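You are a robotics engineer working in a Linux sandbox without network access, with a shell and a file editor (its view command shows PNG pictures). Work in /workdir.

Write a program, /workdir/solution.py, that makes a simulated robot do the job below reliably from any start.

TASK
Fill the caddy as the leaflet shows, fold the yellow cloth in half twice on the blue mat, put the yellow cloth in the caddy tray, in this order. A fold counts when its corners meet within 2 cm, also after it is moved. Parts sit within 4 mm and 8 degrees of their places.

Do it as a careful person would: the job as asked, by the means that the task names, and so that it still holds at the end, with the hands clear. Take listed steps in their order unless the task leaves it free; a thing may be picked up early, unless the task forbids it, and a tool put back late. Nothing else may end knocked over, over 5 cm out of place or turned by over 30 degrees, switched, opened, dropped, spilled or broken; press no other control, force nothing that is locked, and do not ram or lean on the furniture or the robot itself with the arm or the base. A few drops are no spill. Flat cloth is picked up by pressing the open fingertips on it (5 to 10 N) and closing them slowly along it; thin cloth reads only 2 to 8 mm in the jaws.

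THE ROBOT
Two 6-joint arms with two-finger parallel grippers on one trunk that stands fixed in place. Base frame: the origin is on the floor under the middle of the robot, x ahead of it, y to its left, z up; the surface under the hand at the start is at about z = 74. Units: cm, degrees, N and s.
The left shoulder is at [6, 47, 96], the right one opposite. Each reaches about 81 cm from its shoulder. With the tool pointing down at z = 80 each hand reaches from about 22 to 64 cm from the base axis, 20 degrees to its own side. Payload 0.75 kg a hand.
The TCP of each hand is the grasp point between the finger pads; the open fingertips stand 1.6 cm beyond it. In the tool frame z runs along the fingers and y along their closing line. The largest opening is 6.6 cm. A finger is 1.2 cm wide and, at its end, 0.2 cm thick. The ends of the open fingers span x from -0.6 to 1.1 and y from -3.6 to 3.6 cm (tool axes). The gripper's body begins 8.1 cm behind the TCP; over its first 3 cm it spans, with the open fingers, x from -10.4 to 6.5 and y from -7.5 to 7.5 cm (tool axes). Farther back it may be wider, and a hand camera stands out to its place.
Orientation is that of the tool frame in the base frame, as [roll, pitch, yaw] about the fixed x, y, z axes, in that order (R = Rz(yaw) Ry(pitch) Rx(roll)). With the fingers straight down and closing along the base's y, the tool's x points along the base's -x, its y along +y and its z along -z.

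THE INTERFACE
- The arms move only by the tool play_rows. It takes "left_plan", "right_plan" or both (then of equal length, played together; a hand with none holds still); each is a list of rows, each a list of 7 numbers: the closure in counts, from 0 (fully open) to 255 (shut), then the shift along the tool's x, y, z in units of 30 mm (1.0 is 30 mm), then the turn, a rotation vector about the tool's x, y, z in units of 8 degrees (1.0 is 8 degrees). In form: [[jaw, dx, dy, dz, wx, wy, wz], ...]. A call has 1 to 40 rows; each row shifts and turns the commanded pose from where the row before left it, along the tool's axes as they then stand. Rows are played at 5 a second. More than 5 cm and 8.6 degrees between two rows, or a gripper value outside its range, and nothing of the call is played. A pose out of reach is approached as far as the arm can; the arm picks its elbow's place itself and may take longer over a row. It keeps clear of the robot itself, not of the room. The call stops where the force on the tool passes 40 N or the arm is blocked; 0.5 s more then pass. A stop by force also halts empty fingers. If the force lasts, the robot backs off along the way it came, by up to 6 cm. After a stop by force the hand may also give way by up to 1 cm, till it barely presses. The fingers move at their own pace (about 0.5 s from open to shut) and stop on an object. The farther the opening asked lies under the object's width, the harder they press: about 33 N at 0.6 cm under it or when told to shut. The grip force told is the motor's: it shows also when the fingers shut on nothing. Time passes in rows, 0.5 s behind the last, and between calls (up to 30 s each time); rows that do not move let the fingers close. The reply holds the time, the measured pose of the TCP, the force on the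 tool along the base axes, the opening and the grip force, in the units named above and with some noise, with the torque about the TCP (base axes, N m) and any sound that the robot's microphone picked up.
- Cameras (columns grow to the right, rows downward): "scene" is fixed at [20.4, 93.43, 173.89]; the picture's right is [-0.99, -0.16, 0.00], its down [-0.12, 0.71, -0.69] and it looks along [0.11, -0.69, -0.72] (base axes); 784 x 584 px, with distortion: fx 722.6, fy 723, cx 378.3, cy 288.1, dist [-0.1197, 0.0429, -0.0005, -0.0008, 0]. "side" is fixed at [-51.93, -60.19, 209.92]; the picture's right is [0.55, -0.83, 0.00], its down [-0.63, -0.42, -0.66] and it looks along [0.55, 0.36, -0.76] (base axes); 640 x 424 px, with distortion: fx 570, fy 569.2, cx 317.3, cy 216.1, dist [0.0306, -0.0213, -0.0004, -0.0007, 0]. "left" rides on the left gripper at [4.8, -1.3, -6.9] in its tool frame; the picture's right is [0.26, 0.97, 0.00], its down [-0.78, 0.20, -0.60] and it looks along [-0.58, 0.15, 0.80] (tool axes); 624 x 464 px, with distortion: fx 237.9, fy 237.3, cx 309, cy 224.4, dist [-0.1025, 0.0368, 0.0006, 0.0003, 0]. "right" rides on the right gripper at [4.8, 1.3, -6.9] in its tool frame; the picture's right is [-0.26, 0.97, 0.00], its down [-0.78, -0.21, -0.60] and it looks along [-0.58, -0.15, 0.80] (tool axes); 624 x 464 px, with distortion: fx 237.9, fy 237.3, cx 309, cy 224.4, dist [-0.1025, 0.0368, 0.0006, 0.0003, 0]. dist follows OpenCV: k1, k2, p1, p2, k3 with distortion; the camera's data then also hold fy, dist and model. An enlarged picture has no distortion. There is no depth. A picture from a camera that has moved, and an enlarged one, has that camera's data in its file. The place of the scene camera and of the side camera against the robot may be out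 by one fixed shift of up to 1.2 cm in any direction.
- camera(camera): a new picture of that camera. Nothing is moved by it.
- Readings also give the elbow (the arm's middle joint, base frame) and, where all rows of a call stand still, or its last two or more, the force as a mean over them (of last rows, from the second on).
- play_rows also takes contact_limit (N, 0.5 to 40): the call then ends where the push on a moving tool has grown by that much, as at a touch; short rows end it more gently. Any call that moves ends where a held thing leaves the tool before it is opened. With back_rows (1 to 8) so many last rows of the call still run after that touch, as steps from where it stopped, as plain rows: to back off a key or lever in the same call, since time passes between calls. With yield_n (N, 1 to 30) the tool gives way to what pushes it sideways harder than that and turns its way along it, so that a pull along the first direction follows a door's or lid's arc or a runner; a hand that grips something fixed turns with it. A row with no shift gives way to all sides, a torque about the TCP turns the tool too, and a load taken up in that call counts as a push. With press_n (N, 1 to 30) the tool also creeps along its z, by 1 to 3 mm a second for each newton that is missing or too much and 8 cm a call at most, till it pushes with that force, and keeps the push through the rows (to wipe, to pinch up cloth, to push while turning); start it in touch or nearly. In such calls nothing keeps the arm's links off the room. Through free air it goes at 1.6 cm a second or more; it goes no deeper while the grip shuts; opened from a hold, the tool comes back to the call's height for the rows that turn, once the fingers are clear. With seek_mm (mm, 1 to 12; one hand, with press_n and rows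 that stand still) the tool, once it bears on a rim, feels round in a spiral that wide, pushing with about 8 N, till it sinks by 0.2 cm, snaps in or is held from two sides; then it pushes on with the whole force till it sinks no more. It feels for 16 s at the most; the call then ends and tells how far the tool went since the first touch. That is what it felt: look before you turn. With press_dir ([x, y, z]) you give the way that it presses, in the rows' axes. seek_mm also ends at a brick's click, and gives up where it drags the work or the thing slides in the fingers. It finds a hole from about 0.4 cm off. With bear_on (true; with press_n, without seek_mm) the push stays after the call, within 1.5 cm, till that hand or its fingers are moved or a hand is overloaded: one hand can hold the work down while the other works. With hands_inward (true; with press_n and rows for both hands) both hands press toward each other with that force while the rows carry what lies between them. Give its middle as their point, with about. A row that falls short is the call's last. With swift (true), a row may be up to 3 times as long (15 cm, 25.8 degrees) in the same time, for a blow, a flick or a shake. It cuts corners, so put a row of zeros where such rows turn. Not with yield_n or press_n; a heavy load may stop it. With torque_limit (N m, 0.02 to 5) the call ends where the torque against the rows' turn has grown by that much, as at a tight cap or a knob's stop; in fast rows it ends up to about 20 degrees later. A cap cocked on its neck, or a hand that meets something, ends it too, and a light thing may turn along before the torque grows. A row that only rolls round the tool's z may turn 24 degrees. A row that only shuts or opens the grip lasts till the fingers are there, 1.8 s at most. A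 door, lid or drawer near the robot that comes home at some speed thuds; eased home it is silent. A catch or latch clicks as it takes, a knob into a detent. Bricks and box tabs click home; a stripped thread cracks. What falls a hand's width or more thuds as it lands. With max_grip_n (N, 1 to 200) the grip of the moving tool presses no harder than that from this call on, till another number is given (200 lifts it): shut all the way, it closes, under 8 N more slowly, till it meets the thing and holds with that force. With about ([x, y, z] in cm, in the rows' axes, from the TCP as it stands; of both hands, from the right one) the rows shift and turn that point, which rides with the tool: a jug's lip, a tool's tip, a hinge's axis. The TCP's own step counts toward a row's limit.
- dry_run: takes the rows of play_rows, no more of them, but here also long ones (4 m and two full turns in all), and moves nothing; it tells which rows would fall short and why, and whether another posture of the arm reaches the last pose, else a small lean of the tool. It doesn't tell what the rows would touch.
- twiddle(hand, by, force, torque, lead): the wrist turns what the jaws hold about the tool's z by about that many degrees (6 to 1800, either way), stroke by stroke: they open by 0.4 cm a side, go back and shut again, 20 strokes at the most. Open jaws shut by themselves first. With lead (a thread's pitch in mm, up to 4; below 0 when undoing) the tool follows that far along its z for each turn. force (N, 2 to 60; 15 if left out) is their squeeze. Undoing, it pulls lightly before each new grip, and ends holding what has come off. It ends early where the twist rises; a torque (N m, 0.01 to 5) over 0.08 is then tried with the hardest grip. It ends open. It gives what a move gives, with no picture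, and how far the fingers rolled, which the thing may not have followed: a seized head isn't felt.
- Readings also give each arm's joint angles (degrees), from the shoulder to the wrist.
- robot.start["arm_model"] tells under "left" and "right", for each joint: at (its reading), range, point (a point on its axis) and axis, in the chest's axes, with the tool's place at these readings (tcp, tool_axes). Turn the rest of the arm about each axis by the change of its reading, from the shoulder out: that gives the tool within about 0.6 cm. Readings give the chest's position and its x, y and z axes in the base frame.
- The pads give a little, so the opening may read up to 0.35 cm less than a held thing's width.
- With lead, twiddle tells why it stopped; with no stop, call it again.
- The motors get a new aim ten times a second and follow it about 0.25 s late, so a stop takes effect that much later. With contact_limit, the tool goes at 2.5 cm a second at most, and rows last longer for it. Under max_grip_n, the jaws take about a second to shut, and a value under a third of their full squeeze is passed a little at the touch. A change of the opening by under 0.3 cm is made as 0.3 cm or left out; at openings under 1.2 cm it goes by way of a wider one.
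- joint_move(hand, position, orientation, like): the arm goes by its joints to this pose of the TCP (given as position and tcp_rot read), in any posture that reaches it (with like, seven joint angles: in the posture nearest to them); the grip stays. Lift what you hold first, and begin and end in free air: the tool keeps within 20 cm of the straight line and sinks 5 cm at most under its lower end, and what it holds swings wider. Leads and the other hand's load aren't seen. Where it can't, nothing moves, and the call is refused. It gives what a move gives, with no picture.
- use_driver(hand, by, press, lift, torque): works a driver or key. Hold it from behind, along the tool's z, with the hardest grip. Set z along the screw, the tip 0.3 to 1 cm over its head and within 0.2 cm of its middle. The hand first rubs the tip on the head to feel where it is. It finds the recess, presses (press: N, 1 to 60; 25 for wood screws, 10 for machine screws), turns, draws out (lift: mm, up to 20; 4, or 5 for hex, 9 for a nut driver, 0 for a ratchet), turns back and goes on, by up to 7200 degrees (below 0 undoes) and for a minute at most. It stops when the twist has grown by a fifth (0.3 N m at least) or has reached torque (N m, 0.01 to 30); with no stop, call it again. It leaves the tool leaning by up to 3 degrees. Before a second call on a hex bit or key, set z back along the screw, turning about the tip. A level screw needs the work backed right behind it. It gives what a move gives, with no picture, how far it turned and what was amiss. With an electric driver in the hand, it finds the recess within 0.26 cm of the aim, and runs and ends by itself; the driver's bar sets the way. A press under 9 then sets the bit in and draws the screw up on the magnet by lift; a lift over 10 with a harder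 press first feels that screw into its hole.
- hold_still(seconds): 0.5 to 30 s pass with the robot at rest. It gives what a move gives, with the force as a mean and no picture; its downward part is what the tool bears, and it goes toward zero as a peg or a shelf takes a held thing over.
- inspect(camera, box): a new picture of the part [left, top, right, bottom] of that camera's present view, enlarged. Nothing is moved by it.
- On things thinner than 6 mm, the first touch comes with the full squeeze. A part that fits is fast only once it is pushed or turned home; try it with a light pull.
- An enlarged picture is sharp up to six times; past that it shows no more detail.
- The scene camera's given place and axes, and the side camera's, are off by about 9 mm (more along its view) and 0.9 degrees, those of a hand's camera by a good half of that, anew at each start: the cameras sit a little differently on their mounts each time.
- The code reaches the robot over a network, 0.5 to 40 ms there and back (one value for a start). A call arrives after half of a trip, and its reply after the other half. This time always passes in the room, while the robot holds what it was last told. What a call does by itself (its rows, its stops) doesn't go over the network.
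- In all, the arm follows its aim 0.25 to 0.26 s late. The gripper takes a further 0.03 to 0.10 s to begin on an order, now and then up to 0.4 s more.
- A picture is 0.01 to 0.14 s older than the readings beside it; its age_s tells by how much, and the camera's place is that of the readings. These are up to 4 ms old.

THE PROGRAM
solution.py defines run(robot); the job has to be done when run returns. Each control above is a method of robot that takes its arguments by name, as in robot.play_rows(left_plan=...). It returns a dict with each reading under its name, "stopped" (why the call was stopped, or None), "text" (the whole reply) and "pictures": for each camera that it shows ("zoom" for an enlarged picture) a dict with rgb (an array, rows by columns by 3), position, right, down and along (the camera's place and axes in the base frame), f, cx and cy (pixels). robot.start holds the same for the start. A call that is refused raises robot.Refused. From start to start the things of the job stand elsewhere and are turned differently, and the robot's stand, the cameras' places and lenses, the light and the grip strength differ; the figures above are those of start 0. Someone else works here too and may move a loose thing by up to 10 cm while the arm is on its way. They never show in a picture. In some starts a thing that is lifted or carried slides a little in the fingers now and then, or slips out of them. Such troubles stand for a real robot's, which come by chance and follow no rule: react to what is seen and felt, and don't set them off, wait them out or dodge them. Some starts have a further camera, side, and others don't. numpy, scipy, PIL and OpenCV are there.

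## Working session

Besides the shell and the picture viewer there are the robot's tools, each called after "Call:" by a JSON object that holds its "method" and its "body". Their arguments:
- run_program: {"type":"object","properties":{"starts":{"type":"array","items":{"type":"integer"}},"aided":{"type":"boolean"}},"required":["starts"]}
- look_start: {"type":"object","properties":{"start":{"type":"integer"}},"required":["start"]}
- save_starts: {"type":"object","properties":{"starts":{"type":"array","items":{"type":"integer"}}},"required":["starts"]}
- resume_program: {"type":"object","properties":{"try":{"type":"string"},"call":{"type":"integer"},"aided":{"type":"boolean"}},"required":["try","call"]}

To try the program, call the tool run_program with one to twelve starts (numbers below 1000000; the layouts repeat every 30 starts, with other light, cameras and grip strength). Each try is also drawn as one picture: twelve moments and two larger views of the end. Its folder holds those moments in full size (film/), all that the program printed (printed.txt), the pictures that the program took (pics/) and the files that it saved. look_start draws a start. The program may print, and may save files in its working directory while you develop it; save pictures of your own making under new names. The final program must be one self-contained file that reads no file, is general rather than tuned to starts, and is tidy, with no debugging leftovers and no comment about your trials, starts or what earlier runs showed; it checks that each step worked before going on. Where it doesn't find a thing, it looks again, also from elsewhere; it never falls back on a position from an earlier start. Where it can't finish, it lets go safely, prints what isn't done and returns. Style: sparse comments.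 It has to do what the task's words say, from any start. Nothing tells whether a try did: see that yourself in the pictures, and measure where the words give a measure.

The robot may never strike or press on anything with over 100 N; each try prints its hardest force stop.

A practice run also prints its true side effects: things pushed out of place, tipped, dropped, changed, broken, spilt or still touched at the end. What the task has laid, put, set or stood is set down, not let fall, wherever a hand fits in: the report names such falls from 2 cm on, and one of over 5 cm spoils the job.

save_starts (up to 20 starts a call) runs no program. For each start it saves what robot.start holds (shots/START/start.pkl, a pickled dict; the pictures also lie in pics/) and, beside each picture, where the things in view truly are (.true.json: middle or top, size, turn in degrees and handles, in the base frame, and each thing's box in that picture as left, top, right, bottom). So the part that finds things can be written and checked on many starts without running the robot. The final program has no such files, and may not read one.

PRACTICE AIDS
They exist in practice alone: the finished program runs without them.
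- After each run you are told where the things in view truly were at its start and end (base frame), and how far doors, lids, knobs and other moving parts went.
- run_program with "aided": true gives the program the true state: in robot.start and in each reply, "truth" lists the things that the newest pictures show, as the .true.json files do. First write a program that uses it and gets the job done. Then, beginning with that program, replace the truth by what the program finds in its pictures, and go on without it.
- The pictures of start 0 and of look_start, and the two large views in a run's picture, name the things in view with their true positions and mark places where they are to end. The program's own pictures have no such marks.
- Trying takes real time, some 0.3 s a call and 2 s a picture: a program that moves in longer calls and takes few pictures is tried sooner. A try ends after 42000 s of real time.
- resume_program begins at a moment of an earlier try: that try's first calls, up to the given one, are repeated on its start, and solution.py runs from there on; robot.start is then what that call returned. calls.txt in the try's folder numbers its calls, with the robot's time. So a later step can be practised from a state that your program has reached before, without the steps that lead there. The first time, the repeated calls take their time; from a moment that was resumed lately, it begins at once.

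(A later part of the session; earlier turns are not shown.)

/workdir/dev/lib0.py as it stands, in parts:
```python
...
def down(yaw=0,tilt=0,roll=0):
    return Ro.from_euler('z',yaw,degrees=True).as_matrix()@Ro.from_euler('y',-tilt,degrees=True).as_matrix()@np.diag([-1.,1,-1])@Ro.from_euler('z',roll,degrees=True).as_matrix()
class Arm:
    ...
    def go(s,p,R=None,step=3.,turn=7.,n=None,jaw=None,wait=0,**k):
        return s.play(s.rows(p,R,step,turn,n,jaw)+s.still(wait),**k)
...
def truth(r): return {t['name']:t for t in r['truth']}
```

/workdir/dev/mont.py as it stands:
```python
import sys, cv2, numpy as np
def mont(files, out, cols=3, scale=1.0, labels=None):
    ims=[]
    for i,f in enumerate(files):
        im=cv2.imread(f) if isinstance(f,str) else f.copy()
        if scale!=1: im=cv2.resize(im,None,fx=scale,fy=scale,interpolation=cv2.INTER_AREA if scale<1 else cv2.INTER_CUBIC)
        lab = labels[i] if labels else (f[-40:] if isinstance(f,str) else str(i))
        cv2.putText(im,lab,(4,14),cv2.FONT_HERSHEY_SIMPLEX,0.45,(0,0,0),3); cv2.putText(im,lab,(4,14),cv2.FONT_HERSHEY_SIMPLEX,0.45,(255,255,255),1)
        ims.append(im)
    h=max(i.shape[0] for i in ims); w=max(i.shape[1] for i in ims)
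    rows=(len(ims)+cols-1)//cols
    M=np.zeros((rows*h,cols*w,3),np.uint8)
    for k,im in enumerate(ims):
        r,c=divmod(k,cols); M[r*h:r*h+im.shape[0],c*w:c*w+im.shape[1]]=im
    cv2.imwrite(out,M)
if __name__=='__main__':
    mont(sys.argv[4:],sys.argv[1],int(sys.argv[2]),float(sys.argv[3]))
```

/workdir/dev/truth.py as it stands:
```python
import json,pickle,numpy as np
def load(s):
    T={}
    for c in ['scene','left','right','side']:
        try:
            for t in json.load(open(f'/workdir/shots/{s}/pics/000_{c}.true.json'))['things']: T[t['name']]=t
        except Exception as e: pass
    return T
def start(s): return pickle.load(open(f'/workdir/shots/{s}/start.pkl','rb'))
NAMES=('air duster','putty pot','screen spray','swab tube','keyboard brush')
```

Call:
{"method": "run_program", "body": {"starts": [0,2,3,5], "aided": true}}

```text
start 0: the program ran to its end; ended at 37 s after 26 calls; force stops 0; side effects: none; picture: runs/005_start0/film.png
truly, at the start (base frame, cm): air duster middle [32.5, -5.3, 79.9], turned -26.0 degrees; putty pot middle [27.5, -19.3, 76.8], turned 145.0 degrees; screen spray middle [33.4, -12.1, 79.3], turned 169.0 degrees; swab tube middle [28.5, -10.8, 78.0], turned -97.0 degrees; keyboard brush middle [26.7, -27.7, 77.8], turned -112.0 degrees; yellow cloth middle [53.8, 16.8, 76.0], its own corners [[41.8, 19.5, 75.6], [45.9, 15.8, 74.3], [55.4, 5.0, 74.3], [58.7, 21.7, 77.6]], 29% lying open; blue mat top [50.5, 17.5, 74.2], turned -100.0 degrees; caddy tray top [46.5, -17.3, 74.4], turned -100.0 degrees; caddy middle [49.5, -17.8, 75.5], turned -100.0 degrees
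truly, at the end (base frame, cm): air duster middle [32.5, -5.3, 79.9], turned -26.0 degrees; putty pot middle [27.5, -19.3, 76.8], turned 145.0 degrees; screen spray middle [33.4, -12.1, 79.3], turned 169.0 degrees; swab tube middle [28.5, -10.8, 78.0], turned -97.0 degrees; keyboard brush middle [26.7, -27.7, 77.8], turned -112.0 degrees; yellow cloth middle [51.0, 18.8, 75.9], its own corners [[36.9, 31.0, 74.3], [58.0, 25.0, 76.2], [61.0, 2.5, 74.6], [55.7, 20.9, 79.8]], 34% lying open; blue mat top [50.5, 17.5, 74.2], turned -100.0 degrees; caddy tray top [46.5, -17.3, 74.4], turned -100.0 degrees; fan carton middle [50.7, 51.4, 75.2], turned -93.0 degrees; caddy middle [49.5, -17.8, 75.5], turned -100.0 degrees; paste carton middle [62.6, 49.9, 75.1], turned -16.0 degrees; white spares box right front ear middle [47.6, 60.8, 74.1], turned to -0.0 degrees (shut 90.0, open 0.0); white spares box right side middle [57.3, 59.1, 74.1], turned to 0.0 degrees (shut 90.0, open 0.0); white spares box right back ear middle [66.6, 57.6, 74.1], turned to 0.0 degrees (shut 90.0, open 0.0)
truly, parts that move: white spares box right front ear turns from 90 (shut) to 0 (open) degrees: -0 at the start, -0 to -0 on the way, -0 at the end; white spares box right side turns from 90 (shut) to 0 (open) degrees: 0 at the start, 0 to 0 on the way, 0 at the end; white spares box right back ear turns from 90 (shut) to 0 (open) degrees: 0 at the start, 0 to 0 on the way, 0 at the end; white spares box inner wall turns from 90 (shut) to 0 (open) degrees: 0 at the start, 0 to 0 on the way, 0 at the end; white spares box wall top turns from 90 (shut) to 0 (open) degrees: -0 at the start, -0 to -0 on the way, -0 at the end
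corner 0 [41.8 19.5 75.6] yaw -12.680383491819839
above left t 6.7 cmd [43.24 19.68 79.11] read [43.25 19.22 79.67] d [ 0.01 -0.46  0.56] dr [-0.7   0.06  0.08] F [3.4, -2.6, 3.1] gap 4.06 0.0 q [36.5, 34.9, 0.0, 91.0, 0.8, 53.8, 23.4]
press left t 9.2 cmd [43.24 19.68 75.61] read [43.33 19.17 75.82] d [ 0.09 -0.51  0.21] dr [-0.99 -0.29 -0.32] F [-2.6, 2.2, 13.7] gap 4.0 0.1 q [36.5, 39.3, 0.0, 91.6, 0.8, 48.3, 22.9]
closed left t 11.5 cmd [43.24 19.68 75.61] read [43.32 19.05 75.81] d [ 0.08 -0.63  0.2 ] dr [-1.2  -0.34 -0.03] F [-6.0, 3.1, 10.3] gap 0.12 33.1 q [36.5, 39.3, 0.0, 91.6, 1.0, 48.2, 23.1]
lift left [[41.0, 20.0, 81.5], [44.7, 15.7, 74.7], [55.4, 5.0, 74.3], [57.6, 22.2, 76.8]] top 83.4 open 0.33
lift left t 12.7 cmd [43.32 19.05 83.81] read [42.52 19.72 81.27] d [-0.8   0.67 -2.54] dr [ 1.92  2.13 -0.12] F [-0.6, 1.3, -5.8] gap 0.12 33.0 q [36.5, 33.0, 0.0, 90.9, 0.6, 58.0, 23.4]
hang left t 16.9 cmd [ 34.  20. 122.] read [ 34.18  19.95 121.39] d [ 0.18 -0.05 -0.61] dr [ 0.59  0.5  -0.1 ] F [-8.8, 10.4, -13.7] gap 0.12 33.2 q [47.6, 12.2, 0.0, 43.2, -8.4, 118.3, 43.0]
hang right [[33.1, 20.0, 121.6], [35.3, 26.3, 96.6], [44.5, 16.2, 84.8], [36.4, 26.9, 98.5]] top 123.3 open 0.12
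hang right [[34.1, 20.5, 120.6], [40.8, 21.3, 95.3], [38.1, 10.8, 82.9], [41.6, 20.4, 97.1]] top 122.1 open 0.11
hang right [[35.2, 20.5, 120.9], [38.8, 14.0, 94.8], [27.5, 13.7, 82.2], [38.1, 13.0, 96.5]] top 121.8 open 0.11
hang scene [[35.2, 20.5, 120.9], [38.8, 14.0, 94.8], [27.6, 13.6, 82.2], [38.0, 13.0, 96.5]] top 121.8 open 0.11
hang left [[35.2, 20.5, 120.9], [38.7, 14.0, 94.8], [27.7, 13.4, 82.2], [37.9, 13.1, 96.5]] top 121.8 open 0.11
flat right [[33.8, 20.2, 119.7], [42.5, 17.7, 97.8], [33.1, 11.3, 84.4], [42.0, 17.7, 98.9]] top 122.5 open 0.1
flat scene [[33.8, 20.2, 119.7], [42.6, 17.6, 97.8], [33.0, 11.5, 84.4], [42.0, 17.5, 98.9]] top 122.5 open 0.11
laid left [[36.9, 31.0, 74.3], [58.0, 25.0, 76.2], [61.0, 2.5, 74.6], [55.7, 20.9, 79.8]] top 79.9 open 0.34
laid scene [[36.9, 31.0, 74.3], [58.0, 25.0, 76.2], [61.0, 2.5, 74.6], [55.7, 20.9, 79.8]] top 79.9 open 0.34
real 145.73478937149048 36.9

start 2: the program ran to its end; ended at 37 s after 26 calls; force stops 0; side effects: none; picture: runs/005_start2/film.png
truly, at the start (base frame, cm): air duster middle [24.9, -6.6, 79.9], turned -151.0 degrees; putty pot middle [33.7, -29.9, 76.8], turned 14.0 degrees; screen spray middle [24.2, -28.8, 79.3], turned -54.0 degrees; swab tube middle [25.6, -13.4, 78.0], turned -177.0 degrees; keyboard brush middle [22.2, -20.0, 77.8], turned 65.0 degrees; yellow cloth middle [39.4, 22.4, 76.4], its own corners [[30.4, 20.7, 75.2], [36.0, 21.0, 74.3], [47.5, 15.2, 74.3], [33.4, 29.0, 74.3]], 21% lying open; blue mat top [41.6, 21.3, 74.2], turned -94.0 degrees; caddy tray top [40.9, -13.8, 74.4], turned -94.0 degrees; caddy middle [43.9, -14.0, 75.5], turned -94.0 degrees
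truly, at the end (base frame, cm): air duster middle [24.9, -6.6, 79.9], turned -151.0 degrees; putty pot middle [33.7, -29.9, 76.8], turned 14.0 degrees; screen spray middle [24.2, -28.8, 79.3], turned -54.0 degrees; swab tube middle [25.6, -13.4, 78.0], turned -177.0 degrees; keyboard brush middle [22.2, -20.0, 77.8], turned 65.0 degrees; yellow cloth middle [40.8, 24.2, 75.1], its own corners [[54.2, 15.3, 74.3], [40.0, 25.3, 74.3], [28.4, 40.1, 75.8], [49.1, 21.0, 75.2]], 37% lying open; blue mat top [41.6, 21.3, 74.2], turned -94.0 degrees; caddy tray top [40.9, -13.8, 74.4], turned -94.0 degrees; caddy middle [43.9, -14.0, 75.5], turned -94.0 degrees; fan carton middle [38.7, 55.1, 75.2], turned -87.0 degrees; paste carton middle [50.7, 54.7, 75.1], turned -10.0 degrees; white spares box right front ear middle [34.7, 64.2, 74.1], turned to -0.0 degrees (shut 90.0, open 0.0); white spares box right side middle [44.5, 63.4, 74.1], turned to 0.0 degrees (shut 90.0, open 0.0); white spares box right back ear middle [54.0, 62.7, 74.1], turned to 0.0 degrees (shut 90.0, open 0.0)
truly, parts that move: white spares box right front ear turns from 90 (shut) to 0 (open) degrees: -0 at the start, -0 to -0 on the way, -0 at the end; white spares box right side turns from 90 (shut) to 0 (open) degrees: 0 at the start, 0 to 0 on the way, 0 at the end; white spares box right back ear turns from 90 (shut) to 0 (open) degrees: 0 at the start, 0 to 0 on the way, 0 at the end; white spares box wall top turns from 90 (shut) to 0 (open) degrees: -0 at the start, -0 to -0 on the way, -0 at the end; white spares box inner wall turns from 90 (shut) to 0 (open) degrees: 0 at the start, 0 to 0 on the way, 0 at the end
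corner 2 [47.5 15.2 74.3] yaw -41.63353933657018
above left t 6.4 cmd [46.   16.34 79.07] read [46.39 16.16 79.8 ] d [ 0.39 -0.18  0.73] dr [-1.04 -0.42  0.23] F [2.4, -2.1, 3.2] gap 4.06 0.0 q [37.2, 41.5, 0.0, 77.8, 0.6, 59.8, -4.6]
press left t 9.0 cmd [46.   16.34 75.57] read [46.48 16.1  75.81] d [ 0.48 -0.24  0.24] dr [-1.17 -0.57  0.53] F [-2.8, 3.3, 13.1] gap 4.06 0.6 q [37.1, 45.9, 0.0, 78.2, 0.7, 54.8, -4.4]
closed left t 12.1 cmd [46.   16.34 75.57] read [46.5  15.94 75.77] d [ 0.5 -0.4  0.2] dr [-1.29 -0.86  0.33] F [-2.6, 2.4, 9.8] gap 0.19 22.1 q [37.3, 46.0, 0.0, 78.2, 0.6, 54.5, -4.5]
lift left [[30.1, 21.0, 75.4], [35.8, 21.0, 74.3], [46.4, 15.4, 80.3], [33.5, 30.0, 74.3]] top 82.2 open 0.2
lift left t 13.3 cmd [46.5  15.94 83.77] read [45.63 16.48 80.93] d [-0.87  0.54 -2.84] dr [ 1.89  2.6  -0.2 ] F [-1.4, 0.6, -5.9] gap 0.19 22.1 q [37.4, 40.7, 0.0, 77.0, 0.7, 64.1, -4.4]
hang left t 17.7 cmd [ 34.  20. 122.] read [ 34.29  19.51 120.94] d [ 0.29 -0.49 -1.06] dr [ 1.59  1.29 -0.64] F [-2.7, 3.5, -8.0] gap 0.19 21.9 q [47.9, 14.0, 0.0, 41.5, -8.5, 119.5, 42.5]
hang right [[34.4, 15.1, 81.8], [24.4, 18.8, 95.9], [35.3, 19.3, 120.4], [34.0, 15.8, 93.4]] top 121.0 open 0.1
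hang right [[30.8, 16.3, 81.5], [28.7, 26.4, 95.5], [34.8, 18.0, 120.5], [31.1, 17.4, 93.1]] top 121.0 open 0.1
hang right [[30.3, 19.7, 81.4], [37.7, 27.6, 95.4], [33.5, 18.1, 120.4], [31.2, 19.8, 92.9]] top 121.0 open 0.1
hang scene [[30.3, 19.7, 81.4], [37.6, 27.7, 95.5], [33.5, 18.1, 120.4], [31.2, 19.8, 92.9]] top 121.0 open 0.1
hang left [[30.3, 19.7, 81.4], [37.6, 27.7, 95.5], [33.5, 18.1, 120.4], [31.2, 19.8, 92.9]] top 121.0 open 0.1
flat right [[35.8, 18.9, 80.7], [33.2, 14.6, 95.6], [34.9, 19.8, 122.9], [38.6, 25.8, 95.0]] top 122.9 open 0.09
flat scene [[35.9, 19.0, 80.7], [33.1, 14.6, 95.6], [34.9, 19.8, 122.9], [38.7, 25.8, 95.0]] top 122.9 open 0.08
laid left [[54.2, 15.3, 74.3], [40.0, 25.3, 74.3], [28.4, 40.1, 75.8], [49.1, 21.0, 75.2]] top 77.1 open 0.37
laid scene [[54.2, 15.3, 74.3], [40.0, 25.3, 74.3], [28.4, 40.1, 75.8], [49.1, 21.0, 75.2]] top 77.1 open 0.37
real 139.5149688720703 36.4

start 3: the program ran to its end; ended at 35 s after 26 calls; force stops 0; side effects: none; picture: runs/005_start3/film.png
truly, at the start (base frame, cm): air duster middle [35.4, -9.6, 79.9], turned -48.0 degrees; putty pot middle [40.9, -32.1, 76.8], turned 31.0 degrees; screen spray middle [34.1, -31.0, 79.3], turned 139.0 degrees; swab tube middle [34.9, -16.8, 78.0], turned 86.0 degrees; keyboard brush middle [39.1, -23.8, 77.8], turned 15.0 degrees; yellow cloth middle [51.5, 12.3, 76.4], its own corners [[41.8, 14.9, 74.8], [46.1, 10.9, 74.3], [57.7, 3.2, 74.4], [49.9, 22.2, 74.3]], 22% lying open; blue mat top [48.1, 19.7, 74.2], turned -87.0 degrees; caddy tray top [52.1, -15.1, 74.4], turned -87.0 degrees; caddy middle [55.1, -14.9, 75.5], turned -87.0 degrees
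truly, at the end (base frame, cm): air duster middle [35.4, -9.6, 79.9], turned -48.0 degrees; putty pot middle [40.9, -32.1, 76.8], turned 31.0 degrees; screen spray middle [34.1, -31.0, 79.3], turned 139.0 degrees; swab tube middle [34.9, -16.8, 78.0], turned 86.0 degrees; keyboard brush middle [39.1, -23.8, 77.8], turned 15.0 degrees; yellow cloth middle [47.3, 20.6, 75.5], its own corners [[34.0, 34.7, 74.5], [43.8, 19.5, 74.3], [61.1, 6.7, 75.3], [46.0, 28.0, 74.4]], 35% lying open; blue mat top [48.1, 19.7, 74.2], turned -87.0 degrees; caddy tray top [52.1, -15.1, 74.4], turned -87.0 degrees; fan carton middle [40.6, 52.8, 75.2], turned -80.0 degrees; paste carton middle [52.5, 54.0, 75.1], turned -3.0 degrees; white spares box right front ear middle [35.4, 61.2, 74.1], turned to -0.0 degrees (shut 90.0, open 0.0); white spares box right side middle [45.2, 61.8, 74.1], turned to 0.0 degrees (shut 90.0, open 0.0); caddy middle [55.1, -14.9, 75.5], turned -87.0 degrees; white spares box right back ear middle [54.7, 62.4, 74.1], turned to 0.0 degrees (shut 90.0, open 0.0)
truly, parts that move: white spares box right front ear turns from 90 (shut) to 0 (open) degrees: -0 at the start, -0 to -0 on the way, -0 at the end; white spares box right side turns from 90 (shut) to 0 (open) degrees: 0 at the start, 0 to 0 on the way, 0 at the end; white spares box right back ear turns from 90 (shut) to 0 (open) degrees: 0 at the start, 0 to 0 on the way, 0 at the end; white spares box front wall turns from 90 (shut) to 0 (open) degrees: -0 at the start, -0 to -0 on the way, -0 at the end; white spares box inner wall turns from 90 (shut) to 0 (open) degrees: 0 at the start, 0 to 0 on the way, 0 at the end
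corner 0 [41.8 14.9 74.8] yaw -15.004920382860178
above left t 6.2 cmd [43.25 15.01 79.18] read [43.17 14.7  79.25] d [-0.08 -0.31  0.07] dr [-0.14  0.25 -0.09] F [4.7, -4.7, 1.5] gap 4.0 0.0 q [40.9, 40.0, 0.0, 82.1, 0.3, 58.1, 25.6]
press left t 8.7 cmd [43.25 15.01 75.68] read [43.43 14.62 75.87] d [ 0.18 -0.39  0.19] dr [-0.74 -0.42 -0.6 ] F [-1.5, 1.6, 13.8] gap 3.94 0.0 q [40.7, 43.7, 0.0, 82.6, 0.4, 53.0, 24.9]
closed left t 10.8 cmd [43.25 15.01 75.68] read [43.23 13.96 75.86] d [-0.02 -1.05  0.18] dr [-1.66 -0.8  -0.01] F [-4.5, -0.1, 8.3] gap 0.14 31.9 q [41.3, 43.6, 0.0, 82.7, 0.9, 52.0, 25.7]
lift left [[40.6, 14.9, 81.2], [45.4, 10.2, 74.3], [57.5, 2.5, 74.3], [50.0, 22.5, 74.3]] top 82.0 open 0.23
lift left t 12.0 cmd [43.23 13.96 83.86] read [42.5  15.   81.09] d [-0.73  1.04 -2.77] dr [2.71 2.38 0.09] F [-0.7, 1.5, -5.8] gap 0.14 31.4 q [41.1, 38.0, 0.0, 81.8, 0.3, 62.1, 26.0]
hang left t 16.2 cmd [ 34.  20. 122.] read [ 34.38  19.86 121.21] d [ 0.38 -0.14 -0.79] dr [ 1.29  0.89 -0.28] F [-6.2, 8.8, -13.8] gap 0.14 31.1 q [47.5, 13.4, 0.0, 41.8, -8.6, 119.3, 42.5]
hang right [[32.7, 19.3, 121.1], [31.8, 17.3, 96.1], [40.9, 12.1, 84.4], [29.4, 25.5, 97.9]] top 122.1 open 0.12
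hang right [[33.8, 20.9, 120.4], [30.9, 18.2, 95.0], [35.3, 11.8, 82.7], [32.5, 27.1, 97.5]] top 121.2 open 0.11
hang right [[36.0, 21.1, 121.0], [30.9, 22.0, 95.0], [30.4, 13.2, 82.6], [37.5, 27.3, 97.6]] top 121.4 open 0.11
hang scene [[36.0, 21.1, 121.0], [30.9, 22.0, 95.0], [30.5, 13.2, 82.6], [37.4, 27.3, 97.6]] top 121.4 open 0.11
hang left [[36.0, 21.1, 121.0], [30.8, 22.0, 95.0], [30.5, 13.1, 82.6], [37.2, 27.3, 97.6]] top 121.4 open 0.11
flat right [[33.8, 19.7, 119.4], [31.0, 13.7, 98.4], [35.3, 11.9, 85.7], [27.9, 22.0, 100.0]] top 123.0 open 0.1
flat scene [[33.8, 19.7, 119.4], [31.1, 13.6, 98.4], [35.4, 11.9, 85.7], [27.9, 21.8, 99.9]] top 123.0 open 0.1
laid left [[34.0, 34.7, 74.5], [43.8, 19.5, 74.3], [61.1, 6.7, 75.3], [46.0, 28.0, 74.4]] top 79.9 open 0.35
laid scene [[34.0, 34.7, 74.5], [43.8, 19.5, 74.3], [61.1, 6.7, 75.3], [46.0, 28.0, 74.4]] top 79.9 open 0.35
real 132.78572487831116 35.0

start 5: the program ran to its end; ended at 39 s after 26 calls; force stops 0; side effects: none; picture: runs/005_start5/film.png
truly, at the start (base frame, cm): air duster middle [41.9, -18.7, 79.9], turned 151.0 degrees; putty pot middle [44.8, -30.2, 76.8], turned 88.0 degrees; screen spray middle [46.7, -36.0, 79.3], turned 101.0 degrees; swab tube middle [39.9, -11.6, 78.0], turned -14.0 degrees; keyboard brush middle [43.5, -24.9, 77.8], turned 76.0 degrees; yellow cloth middle [49.1, 21.8, 76.3], its own corners [[38.6, 19.5, 74.9], [43.8, 17.8, 74.3], [56.6, 14.9, 74.3], [49.4, 35.7, 74.6]], 27% lying open; blue mat top [48.7, 17.0, 74.2], turned -78.0 degrees; caddy tray top [57.8, -16.9, 74.4], turned -78.0 degrees; caddy middle [60.7, -16.3, 75.5], turned -78.0 degrees
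truly, at the end (base frame, cm): air duster middle [41.9, -18.7, 79.9], turned 151.0 degrees; putty pot middle [44.8, -30.2, 76.8], turned 88.0 degrees; screen spray middle [46.7, -36.0, 79.3], turned 101.0 degrees; swab tube middle [39.9, -11.6, 78.0], turned -14.0 degrees; keyboard brush middle [43.5, -24.9, 77.8], turned 76.0 degrees; yellow cloth middle [49.9, 17.8, 75.4], its own corners [[46.0, 12.7, 74.3], [60.7, 5.4, 74.3], [54.1, 21.7, 74.3], [35.1, 30.3, 74.3]], 44% lying open; blue mat top [48.7, 17.0, 74.2], turned -78.0 degrees; caddy tray top [57.8, -16.9, 74.4], turned -78.0 degrees; fan carton middle [36.5, 48.7, 75.2], turned -71.0 degrees; paste carton middle [48.2, 51.6, 75.1], turned 6.0 degrees; white spares box right front ear middle [30.2, 56.3, 74.1], turned to -0.0 degrees (shut 90.0, open 0.0); white spares box right side middle [39.8, 58.2, 74.1], turned to 0.0 degrees (shut 90.0, open 0.0); white spares box right back ear middle [49.1, 60.2, 74.1], turned to 0.0 degrees (shut 90.0, open 0.0); caddy middle [60.7, -16.3, 75.5], turned -78.0 degrees; white spares box front wall middle [27.9, 68.3, 74.1], turned to -0.0 degrees (shut 90.0, open 0.0); white spares box wall top middle [25.5, 67.8, 74.1], turned to -0.0 degrees (shut 90.0, open 0.0)
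truly, parts that move: white spares box right side turns from 90 (shut) to 0 (open) degrees: 0 at the start, 0 to 0 on the way, 0 at the end; white spares box right back ear turns from 90 (shut) to 0 (open) degrees: 0 at the start, 0 to 0 on the way, 0 at the end; white spares box right front ear turns from 90 (shut) to 0 (open) degrees: -0 at the start, -0 to -0 on the way, -0 at the end; white spares box right lid wing turns from 90 (shut) to 0 (open) degrees: 0 at the start, 0 to 0 on the way, 0 at the end; white spares box back wall turns from 90 (shut) to 0 (open) degrees: -0 at the start, -0 to -0 on the way, -0 at the end; white spares box front wall turns from 90 (shut) to 0 (open) degrees: -0 at the start, -0 to -0 on the way, -0 at the end; white spares box wall top turns from 90 (shut) to 0 (open) degrees: -0 at the start, -0 to -0 on the way, -0 at the end
corner 3 [49.4 35.7 74.6] yaw -91.23640760285613
above left t 7.5 cmd [49.12 34.53 79.39] read [49.38 34.35 79.64] d [ 0.26 -0.18  0.25] dr [-0.71 -0.28 -0.06] F [5.3, -1.4, 1.7] gap 4.01 0.0 q [16.0, 32.9, 0.0, 94.8, 0.8, 51.8, -75.8]
press left t 10.0 cmd [49.12 34.53 75.89] read [49.72 34.12 75.92] d [ 0.6  -0.41  0.03] dr [-1.03 -1.38 -0.05] F [-1.7, -0.3, 11.9] gap 3.97 0.1 q [16.1, 37.4, 0.0, 95.2, 0.8, 45.8, -75.7]
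closed left t 13.1 cmd [49.12 34.53 75.89] read [49.51 34.1  75.97] d [ 0.39 -0.43  0.08] dr [-1.21 -0.67  0.04] F [-1.6, 1.3, 9.1] gap 0.15 29.4 q [16.1, 37.4, 0.0, 95.2, 1.3, 46.5, -76.1]
lift left [[38.6, 19.7, 75.0], [43.8, 17.8, 74.3], [56.5, 14.9, 74.3], [48.7, 35.3, 81.5]] top 81.5 open 0.26
lift left t 14.3 cmd [49.51 34.1  83.97] read [48.65 34.32 81.69] d [-0.86  0.22 -2.28] dr [ 0.76  2.78 -0.24] F [-2.7, 1.1, -4.8] gap 0.13 28.9 q [16.1, 30.8, 0.0, 93.9, 1.1, 57.2, -75.9]
hang left t 19.4 cmd [ 34.  20. 122.] read [ 33.94  19.83 121.55] d [-0.06 -0.17 -0.45] dr [ 0.79  0.5  -0.16] F [-5.1, 6.6, -7.8] gap 0.13 28.8 q [48.1, 12.6, 0.0, 42.3, -8.6, 119.1, 43.2]
hang right [[40.1, 22.6, 95.5], [37.0, 20.8, 81.9], [34.3, 18.0, 91.8], [32.7, 19.9, 121.3]] top 121.3 open 0.14
hang right [[39.2, 12.3, 94.9], [36.8, 17.2, 81.2], [32.9, 17.9, 91.1], [33.8, 20.3, 120.5]] top 120.5 open 0.14
hang right [[32.3, 11.5, 94.6], [34.4, 15.9, 81.1], [31.7, 19.8, 91.4], [34.7, 20.3, 120.6]] top 120.6 open 0.14
hang scene [[32.3, 11.4, 94.6], [34.5, 15.8, 81.1], [31.7, 19.7, 91.4], [34.7, 20.3, 120.6]] top 120.6 open 0.14
hang left [[32.4, 11.4, 94.6], [34.5, 15.8, 81.1], [31.7, 19.7, 91.4], [34.7, 20.3, 120.6]] top 120.6 open 0.14
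flat right [[35.1, 10.7, 98.0], [37.8, 16.5, 84.1], [35.0, 19.4, 93.6], [34.3, 20.1, 120.5]] top 122.6 open 0.14
flat scene [[35.4, 10.7, 98.0], [37.8, 16.6, 84.1], [35.0, 19.4, 93.6], [34.3, 20.1, 120.5]] top 122.6 open 0.14
laid left [[46.0, 12.7, 74.3], [60.7, 5.4, 74.3], [54.1, 21.7, 74.3], [35.1, 30.3, 74.3]] top 78.5 open 0.44
laid scene [[46.0, 12.7, 74.3], [60.7, 5.4, 74.3], [54.1, 21.7, 74.3], [35.1, 30.3, 74.3]] top 78.5 open 0.44
real 140.75440430641174 38.6
```

```bash
cd /workdir; for d in $(ls -d runs/* | tail -4); do echo $d; cat $d/printed.txt | sed 's/ q \[.*//' | cut -c1-200; done
```

```text
runs/005_start0
corner 0 [41.8 19.5 75.6] yaw -12.680383491819839
above left t 6.7 cmd [43.24 19.68 79.11] read [43.25 19.22 79.67] d [ 0.01 -0.46  0.56] dr [-0.7   0.06  0.08] F [3.4, -2.6, 3.1] gap 4.06 0.0
press left t 9.2 cmd [43.24 19.68 75.61] read [43.33 19.17 75.82] d [ 0.09 -0.51  0.21] dr [-0.99 -0.29 -0.32] F [-2.6, 2.2, 13.7] gap 4.0 0.1
closed left t 11.5 cmd [43.24 19.68 75.61] read [43.32 19.05 75.81] d [ 0.08 -0.63  0.2 ] dr [-1.2  -0.34 -0.03] F [-6.0, 3.1, 10.3] gap 0.12 33.1
lift left [[41.0, 20.0, 81.5], [44.7, 15.7, 74.7], [55.4, 5.0, 74.3], [57.6, 22.2, 76.8]] top 83.4 open 0.33
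lift left t 12.7 cmd [43.32 19.05 83.81] read [42.52 19.72 81.27] d [-0.8   0.67 -2.54] dr [ 1.92  2.13 -0.12] F [-0.6, 1.3, -5.8] gap 0.12 33.0
hang left t 16.9 cmd [ 34.  20. 122.] read [ 34.18  19.95 121.39] d [ 0.18 -0.05 -0.61] dr [ 0.59  0.5  -0.1 ] F [-8.8, 10.4, -13.7] gap 0.12 33.2
hang right [[33.1, 20.0, 121.6], [35.3, 26.3, 96.6], [44.5, 16.2, 84.8], [36.4, 26.9, 98.5]] top 123.3 open 0.12
hang right [[34.1, 20.5, 120.6], [40.8, 21.3, 95.3], [38.1, 10.8, 82.9], [41.6, 20.4, 97.1]] top 122.1 open 0.11
hang right [[35.2, 20.5, 120.9], [38.8, 14.0, 94.8], [27.5, 13.7, 82.2], [38.1, 13.0, 96.5]] top 121.8 open 0.11
hang scene [[35.2, 20.5, 120.9], [38.8, 14.0, 94.8], [27.6, 13.6, 82.2], [38.0, 13.0, 96.5]] top 121.8 open 0.11
hang left [[35.2, 20.5, 120.9], [38.7, 14.0, 94.8], [27.7, 13.4, 82.2], [37.9, 13.1, 96.5]] top 121.8 open 0.11
flat right [[33.8, 20.2, 119.7], [42.5, 17.7, 97.8], [33.1, 11.3, 84.4], [42.0, 17.7, 98.9]] top 122.5 open 0.1
flat scene [[33.8, 20.2, 119.7], [42.6, 17.6, 97.8], [33.0, 11.5, 84.4], [42.0, 17.5, 98.9]] top 122.5 open 0.11
laid left [[36.9, 31.0, 74.3], [58.0, 25.0, 76.2], [61.0, 2.5, 74.6], [55.7, 20.9, 79.8]] top 79.9 open 0.34
laid scene [[36.9, 31.0, 74.3], [58.0, 25.0, 76.2], [61.0, 2.5, 74.6], [55.7, 20.9, 79.8]] top 79.9 open 0.34
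real 145.73478937149048 36.9
runs/005_start2
corner 2 [47.5 15.2 74.3] yaw -41.63353933657018
above left t 6.4 cmd [46.   16.34 79.07] read [46.39 16.16 79.8 ] d [ 0.39 -0.18  0.73] dr [-1.04 -0.42  0.23] F [2.4, -2.1, 3.2] gap 4.06 0.0
press left t 9.0 cmd [46.   16.34 75.57] read [46.48 16.1  75.81] d [ 0.48 -0.24  0.24] dr [-1.17 -0.57  0.53] F [-2.8, 3.3, 13.1] gap 4.06 0.6
closed left t 12.1 cmd [46.   16.34 75.57] read [46.5  15.94 75.77] d [ 0.5 -0.4  0.2] dr [-1.29 -0.86  0.33] F [-2.6, 2.4, 9.8] gap 0.19 22.1
lift left [[30.1, 21.0, 75.4], [35.8, 21.0, 74.3], [46.4, 15.4, 80.3], [33.5, 30.0, 74.3]] top 82.2 open 0.2
lift left t 13.3 cmd [46.5  15.94 83.77] read [45.63 16.48 80.93] d [-0.87  0.54 -2.84] dr [ 1.89  2.6  -0.2 ] F [-1.4, 0.6, -5.9] gap 0.19 22.1
hang left t 17.7 cmd [ 34.  20. 122.] read [ 34.29  19.51 120.94] d [ 0.29 -0.49 -1.06] dr [ 1.59  1.29 -0.64] F [-2.7, 3.5, -8.0] gap 0.19 21.9
hang right [[34.4, 15.1, 81.8], [24.4, 18.8, 95.9], [35.3, 19.3, 120.4], [34.0, 15.8, 93.4]] top 121.0 open 0.1
hang right [[30.8, 16.3, 81.5], [28.7, 26.4, 95.5], [34.8, 18.0, 120.5], [31.1, 17.4, 93.1]] top 121.0 open 0.1
hang right [[30.3, 19.7, 81.4], [37.7, 27.6, 95.4], [33.5, 18.1, 120.4], [31.2, 19.8, 92.9]] top 121.0 open 0.1
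hang scene [[30.3, 19.7, 81.4], [37.6, 27.7, 95.5], [33.5, 18.1, 120.4], [31.2, 19.8, 92.9]] top 121.0 open 0.1
hang left [[30.3, 19.7, 81.4], [37.6, 27.7, 95.5], [33.5, 18.1, 120.4], [31.2, 19.8, 92.9]] top 121.0 open 0.1
flat right [[35.8, 18.9, 80.7], [33.2, 14.6, 95.6], [34.9, 19.8, 122.9], [38.6, 25.8, 95.0]] top 122.9 open 0.09
flat scene [[35.9, 19.0, 80.7], [33.1, 14.6, 95.6], [34.9, 19.8, 122.9], [38.7, 25.8, 95.0]] top 122.9 open 0.08
laid left [[54.2, 15.3, 74.3], [40.0, 25.3, 74.3], [28.4, 40.1, 75.8], [49.1, 21.0, 75.2]] top 77.1 open 0.37
laid scene [[54.2, 15.3, 74.3], [40.0, 25.3, 74.3], [28.4, 40.1, 75.8], [49.1, 21.0, 75.2]] top 77.1 open 0.37
real 139.5149688720703 36.4
runs/005_start3
corner 0 [41.8 14.9 74.8] yaw -15.004920382860178
above left t 6.2 cmd [43.25 15.01 79.18] read [43.17 14.7  79.25] d [-0.08 -0.31  0.07] dr [-0.14  0.25 -0.09] F [4.7, -4.7, 1.5] gap 4.0 0.0
press left t 8.7 cmd [43.25 15.01 75.68] read [43.43 14.62 75.87] d [ 0.18 -0.39  0.19] dr [-0.74 -0.42 -0.6 ] F [-1.5, 1.6, 13.8] gap 3.94 0.0
closed left t 10.8 cmd [43.25 15.01 75.68] read [43.23 13.96 75.86] d [-0.02 -1.05  0.18] dr [-1.66 -0.8  -0.01] F [-4.5, -0.1, 8.3] gap 0.14 31.9
lift left [[40.6, 14.9, 81.2], [45.4, 10.2, 74.3], [57.5, 2.5, 74.3], [50.0, 22.5, 74.3]] top 82.0 open 0.23
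lift left t 12.0 cmd [43.23 13.96 83.86] read [42.5  15.   81.09] d [-0.73  1.04 -2.77] dr [2.71 2.38 0.09] F [-0.7, 1.5, -5.8] gap 0.14 31.4
hang left t 16.2 cmd [ 34.  20. 122.] read [ 34.38  19.86 121.21] d [ 0.38 -0.14 -0.79] dr [ 1.29  0.89 -0.28] F [-6.2, 8.8, -13.8] gap 0.14 31.1
hang right [[32.7, 19.3, 121.1], [31.8, 17.3, 96.1], [40.9, 12.1, 84.4], [29.4, 25.5, 97.9]] top 122.1 open 0.12
hang right [[33.8, 20.9, 120.4], [30.9, 18.2, 95.0], [35.3, 11.8, 82.7], [32.5, 27.1, 97.5]] top 121.2 open 0.11
hang right [[36.0, 21.1, 121.0], [30.9, 22.0, 95.0], [30.4, 13.2, 82.6], [37.5, 27.3, 97.6]] top 121.4 open 0.11
hang scene [[36.0, 21.1, 121.0], [30.9, 22.0, 95.0], [30.5, 13.2, 82.6], [37.4, 27.3, 97.6]] top 121.4 open 0.11
hang left [[36.0, 21.1, 121.0], [30.8, 22.0, 95.0], [30.5, 13.1, 82.6], [37.2, 27.3, 97.6]] top 121.4 open 0.11
flat right [[33.8, 19.7, 119.4], [31.0, 13.7, 98.4], [35.3, 11.9, 85.7], [27.9, 22.0, 100.0]] top 123.0 open 0.1
flat scene [[33.8, 19.7, 119.4], [31.1, 13.6, 98.4], [35.4, 11.9, 85.7], [27.9, 21.8, 99.9]] top 123.0 open 0.1
laid left [[34.0, 34.7, 74.5], [43.8, 19.5, 74.3], [61.1, 6.7, 75.3], [46.0, 28.0, 74.4]] top 79.9 open 0.35
laid scene [[34.0, 34.7, 74.5], [43.8, 19.5, 74.3], [61.1, 6.7, 75.3], [46.0, 28.0, 74.4]] top 79.9 open 0.35
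real 132.78572487831116 35.0
runs/005_start5
corner 3 [49.4 35.7 74.6] yaw -91.23640760285613
above left t 7.5 cmd [49.12 34.53 79.39] read [49.38 34.35 79.64] d [ 0.26 -0.18  0.25] dr [-0.71 -0.28 -0.06] F [5.3, -1.4, 1.7] gap 4.01 0.0
press left t 10.0 cmd [49.12 34.53 75.89] read [49.72 34.12 75.92] d [ 0.6  -0.41  0.03] dr [-1.03 -1.38 -0.05] F [-1.7, -0.3, 11.9] gap 3.97 0.1
closed left t 13.1 cmd [49.12 34.53 75.89] read [49.51 34.1  75.97] d [ 0.39 -0.43  0.08] dr [-1.21 -0.67  0.04] F [-1.6, 1.3, 9.1] gap 0.15 29.4
lift left [[38.6, 19.7, 75.0], [43.8, 17.8, 74.3], [56.5, 14.9, 74.3], [48.7, 35.3, 81.5]] top 81.5 open 0.26
lift left t 14.3 cmd [49.51 34.1  83.97] read [48.65 34.32 81.69] d [-0.86  0.22 -2.28] dr [ 0.76  2.78 -0.24] F [-2.7, 1.1, -4.8] gap 0.13 28.9
hang left t 19.4 cmd [ 34.  20. 122.] read [ 33.94  19.83 121.55] d [-0.06 -0.17 -0.45] dr [ 0.79  0.5  -0.16] F [-5.1, 6.6, -7.8] gap 0.13 28.8
hang right [[40.1, 22.6, 95.5], [37.0, 20.8, 81.9], [34.3, 18.0, 91.8], [32.7, 19.9, 121.3]] top 121.3 open 0.14
hang right [[39.2, 12.3, 94.9], [36.8, 17.2, 81.2], [32.9, 17.9, 91.1], [33.8, 20.3, 120.5]] top 120.5 open 0.14
hang right [[32.3, 11.5, 94.6], [34.4, 15.9, 81.1], [31.7, 19.8, 91.4], [34.7, 20.3, 120.6]] top 120.6 open 0.14
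hang scene [[32.3, 11.4, 94.6], [34.5, 15.8, 81.1], [31.7, 19.7, 91.4], [34.7, 20.3, 120.6]] top 120.6 open 0.14
hang left [[32.4, 11.4, 94.6], [34.5, 15.8, 81.1], [31.7, 19.7, 91.4], [34.7, 20.3, 120.6]] top 120.6 open 0.14
flat right [[35.1, 10.7, 98.0], [37.8, 16.5, 84.1], [35.0, 19.4, 93.6], [34.3, 20.1, 120.5]] top 122.6 open 0.14
flat scene [[35.4, 10.7, 98.0], [37.8, 16.6, 84.1], [35.0, 19.4, 93.6], [34.3, 20.1, 120.5]] top 122.6 open 0.14
laid left [[46.0, 12.7, 74.3], [60.7, 5.4, 74.3], [54.1, 21.7, 74.3], [35.1, 30.3, 74.3]] top 78.5 open 0.44
laid scene [[46.0, 12.7, 74.3], [60.7, 5.4, 74.3], [54.1, 21.7, 74.3], [35.1, 30.3, 74.3]] top 78.5 open 0.44
real 140.75440430641174 38.6
```

```bash
cd /workdir; F=""; for s in 0 2 3 5; do f=($(ls runs/005_start$s/pics/*.png | grep -v /000_)); F="$F ${f[1]} ${f[2]} ${f[3]} ${f[4]} ${f[9]}"; done; python3 dev/mont.py view/a.png 5 0.62 $F
```

```text
(no output)
```

View /workdir/view/a.png

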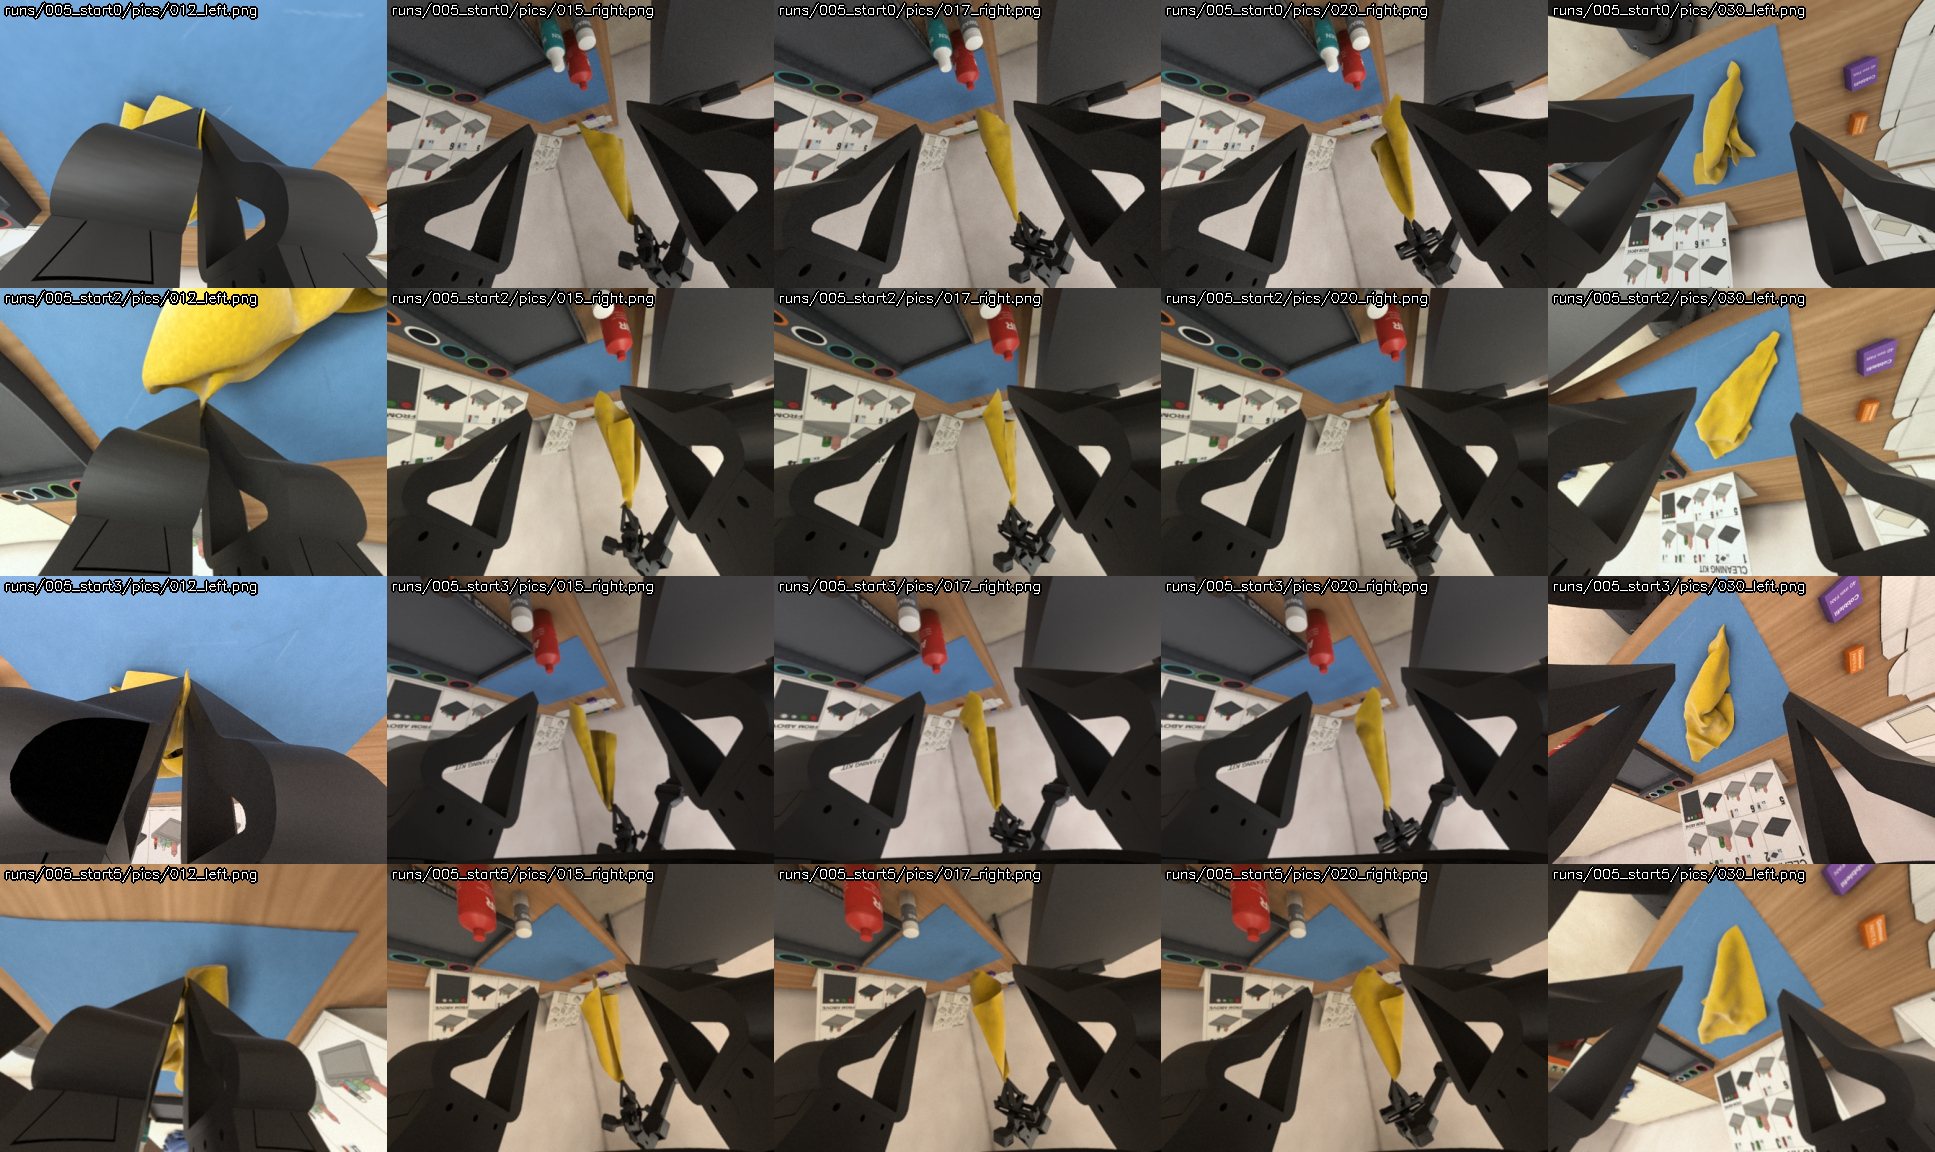

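```bash
cd /workdir
cat > dev/e3.py <<'E'
def run(robot):
    L=Arm(robot,'left'); R=Arm(robot,'right'); T=truth(robot.start)
    rng=np.random.default_rng(1); log=[]
    m=np.array(T['blue mat']['top']); c=np.array(T['caddy']['centre'])
    def reach(a,p,Rm):
        w=np.array(p)-20*Rm[:,2]-[6,47 if a is L else -47,96]
        return 25<np.linalg.norm(w)<58
    def shot(a):
        r=robot.camera(camera=a.name); pic=r['pictures'][a.name]
        log.append(dict(hand=a.name,pic=pic,r={k:v for k,v in a.r.items() if k not in('pictures','text')},cmd=(a.p.copy(),a.R.copy())))
    L.go([30,35,108],down(0),step=4.5)
    for a in (R,L):
        n=0
        while n<24:
            if a is R: p=[c[0]+rng.uniform(-22,6),c[1]+rng.uniform(-14,18),rng.uniform(91,106)]; yaw=rng.uniform(-10,80)
            else: p=[m[0]+rng.uniform(-16,6),m[1]+rng.uniform(-20,8),rng.uniform(90,108)]; yaw=rng.uniform(-80,10)
            tilt=rng.uniform(-25,45); Rm=down(yaw,tilt)
            if tilt>10: p[2]=min(p[2],96)
            if not reach(a,p,Rm) or p[0]<28: continue
            a.go(p,Rm,step=4.5,turn=8,wait=1); shot(a); n+=1
        if a is R: R.go([30,-35,108],down(0),step=4.5)
    for a in (L,R):
        a.go([30,35 if a is L else -35,105],down(0),step=4.5)
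        for j in (0,60,120,180,255):
            a.go(a.p,jaw=j,n=1,wait=2); shot(a)
    pickle.dump(dict(log=log,T=T),open('log.pkl','wb'))
E
cat dev/lib0.py dev/e3.py > solution.py
```

```text
(no output)
```

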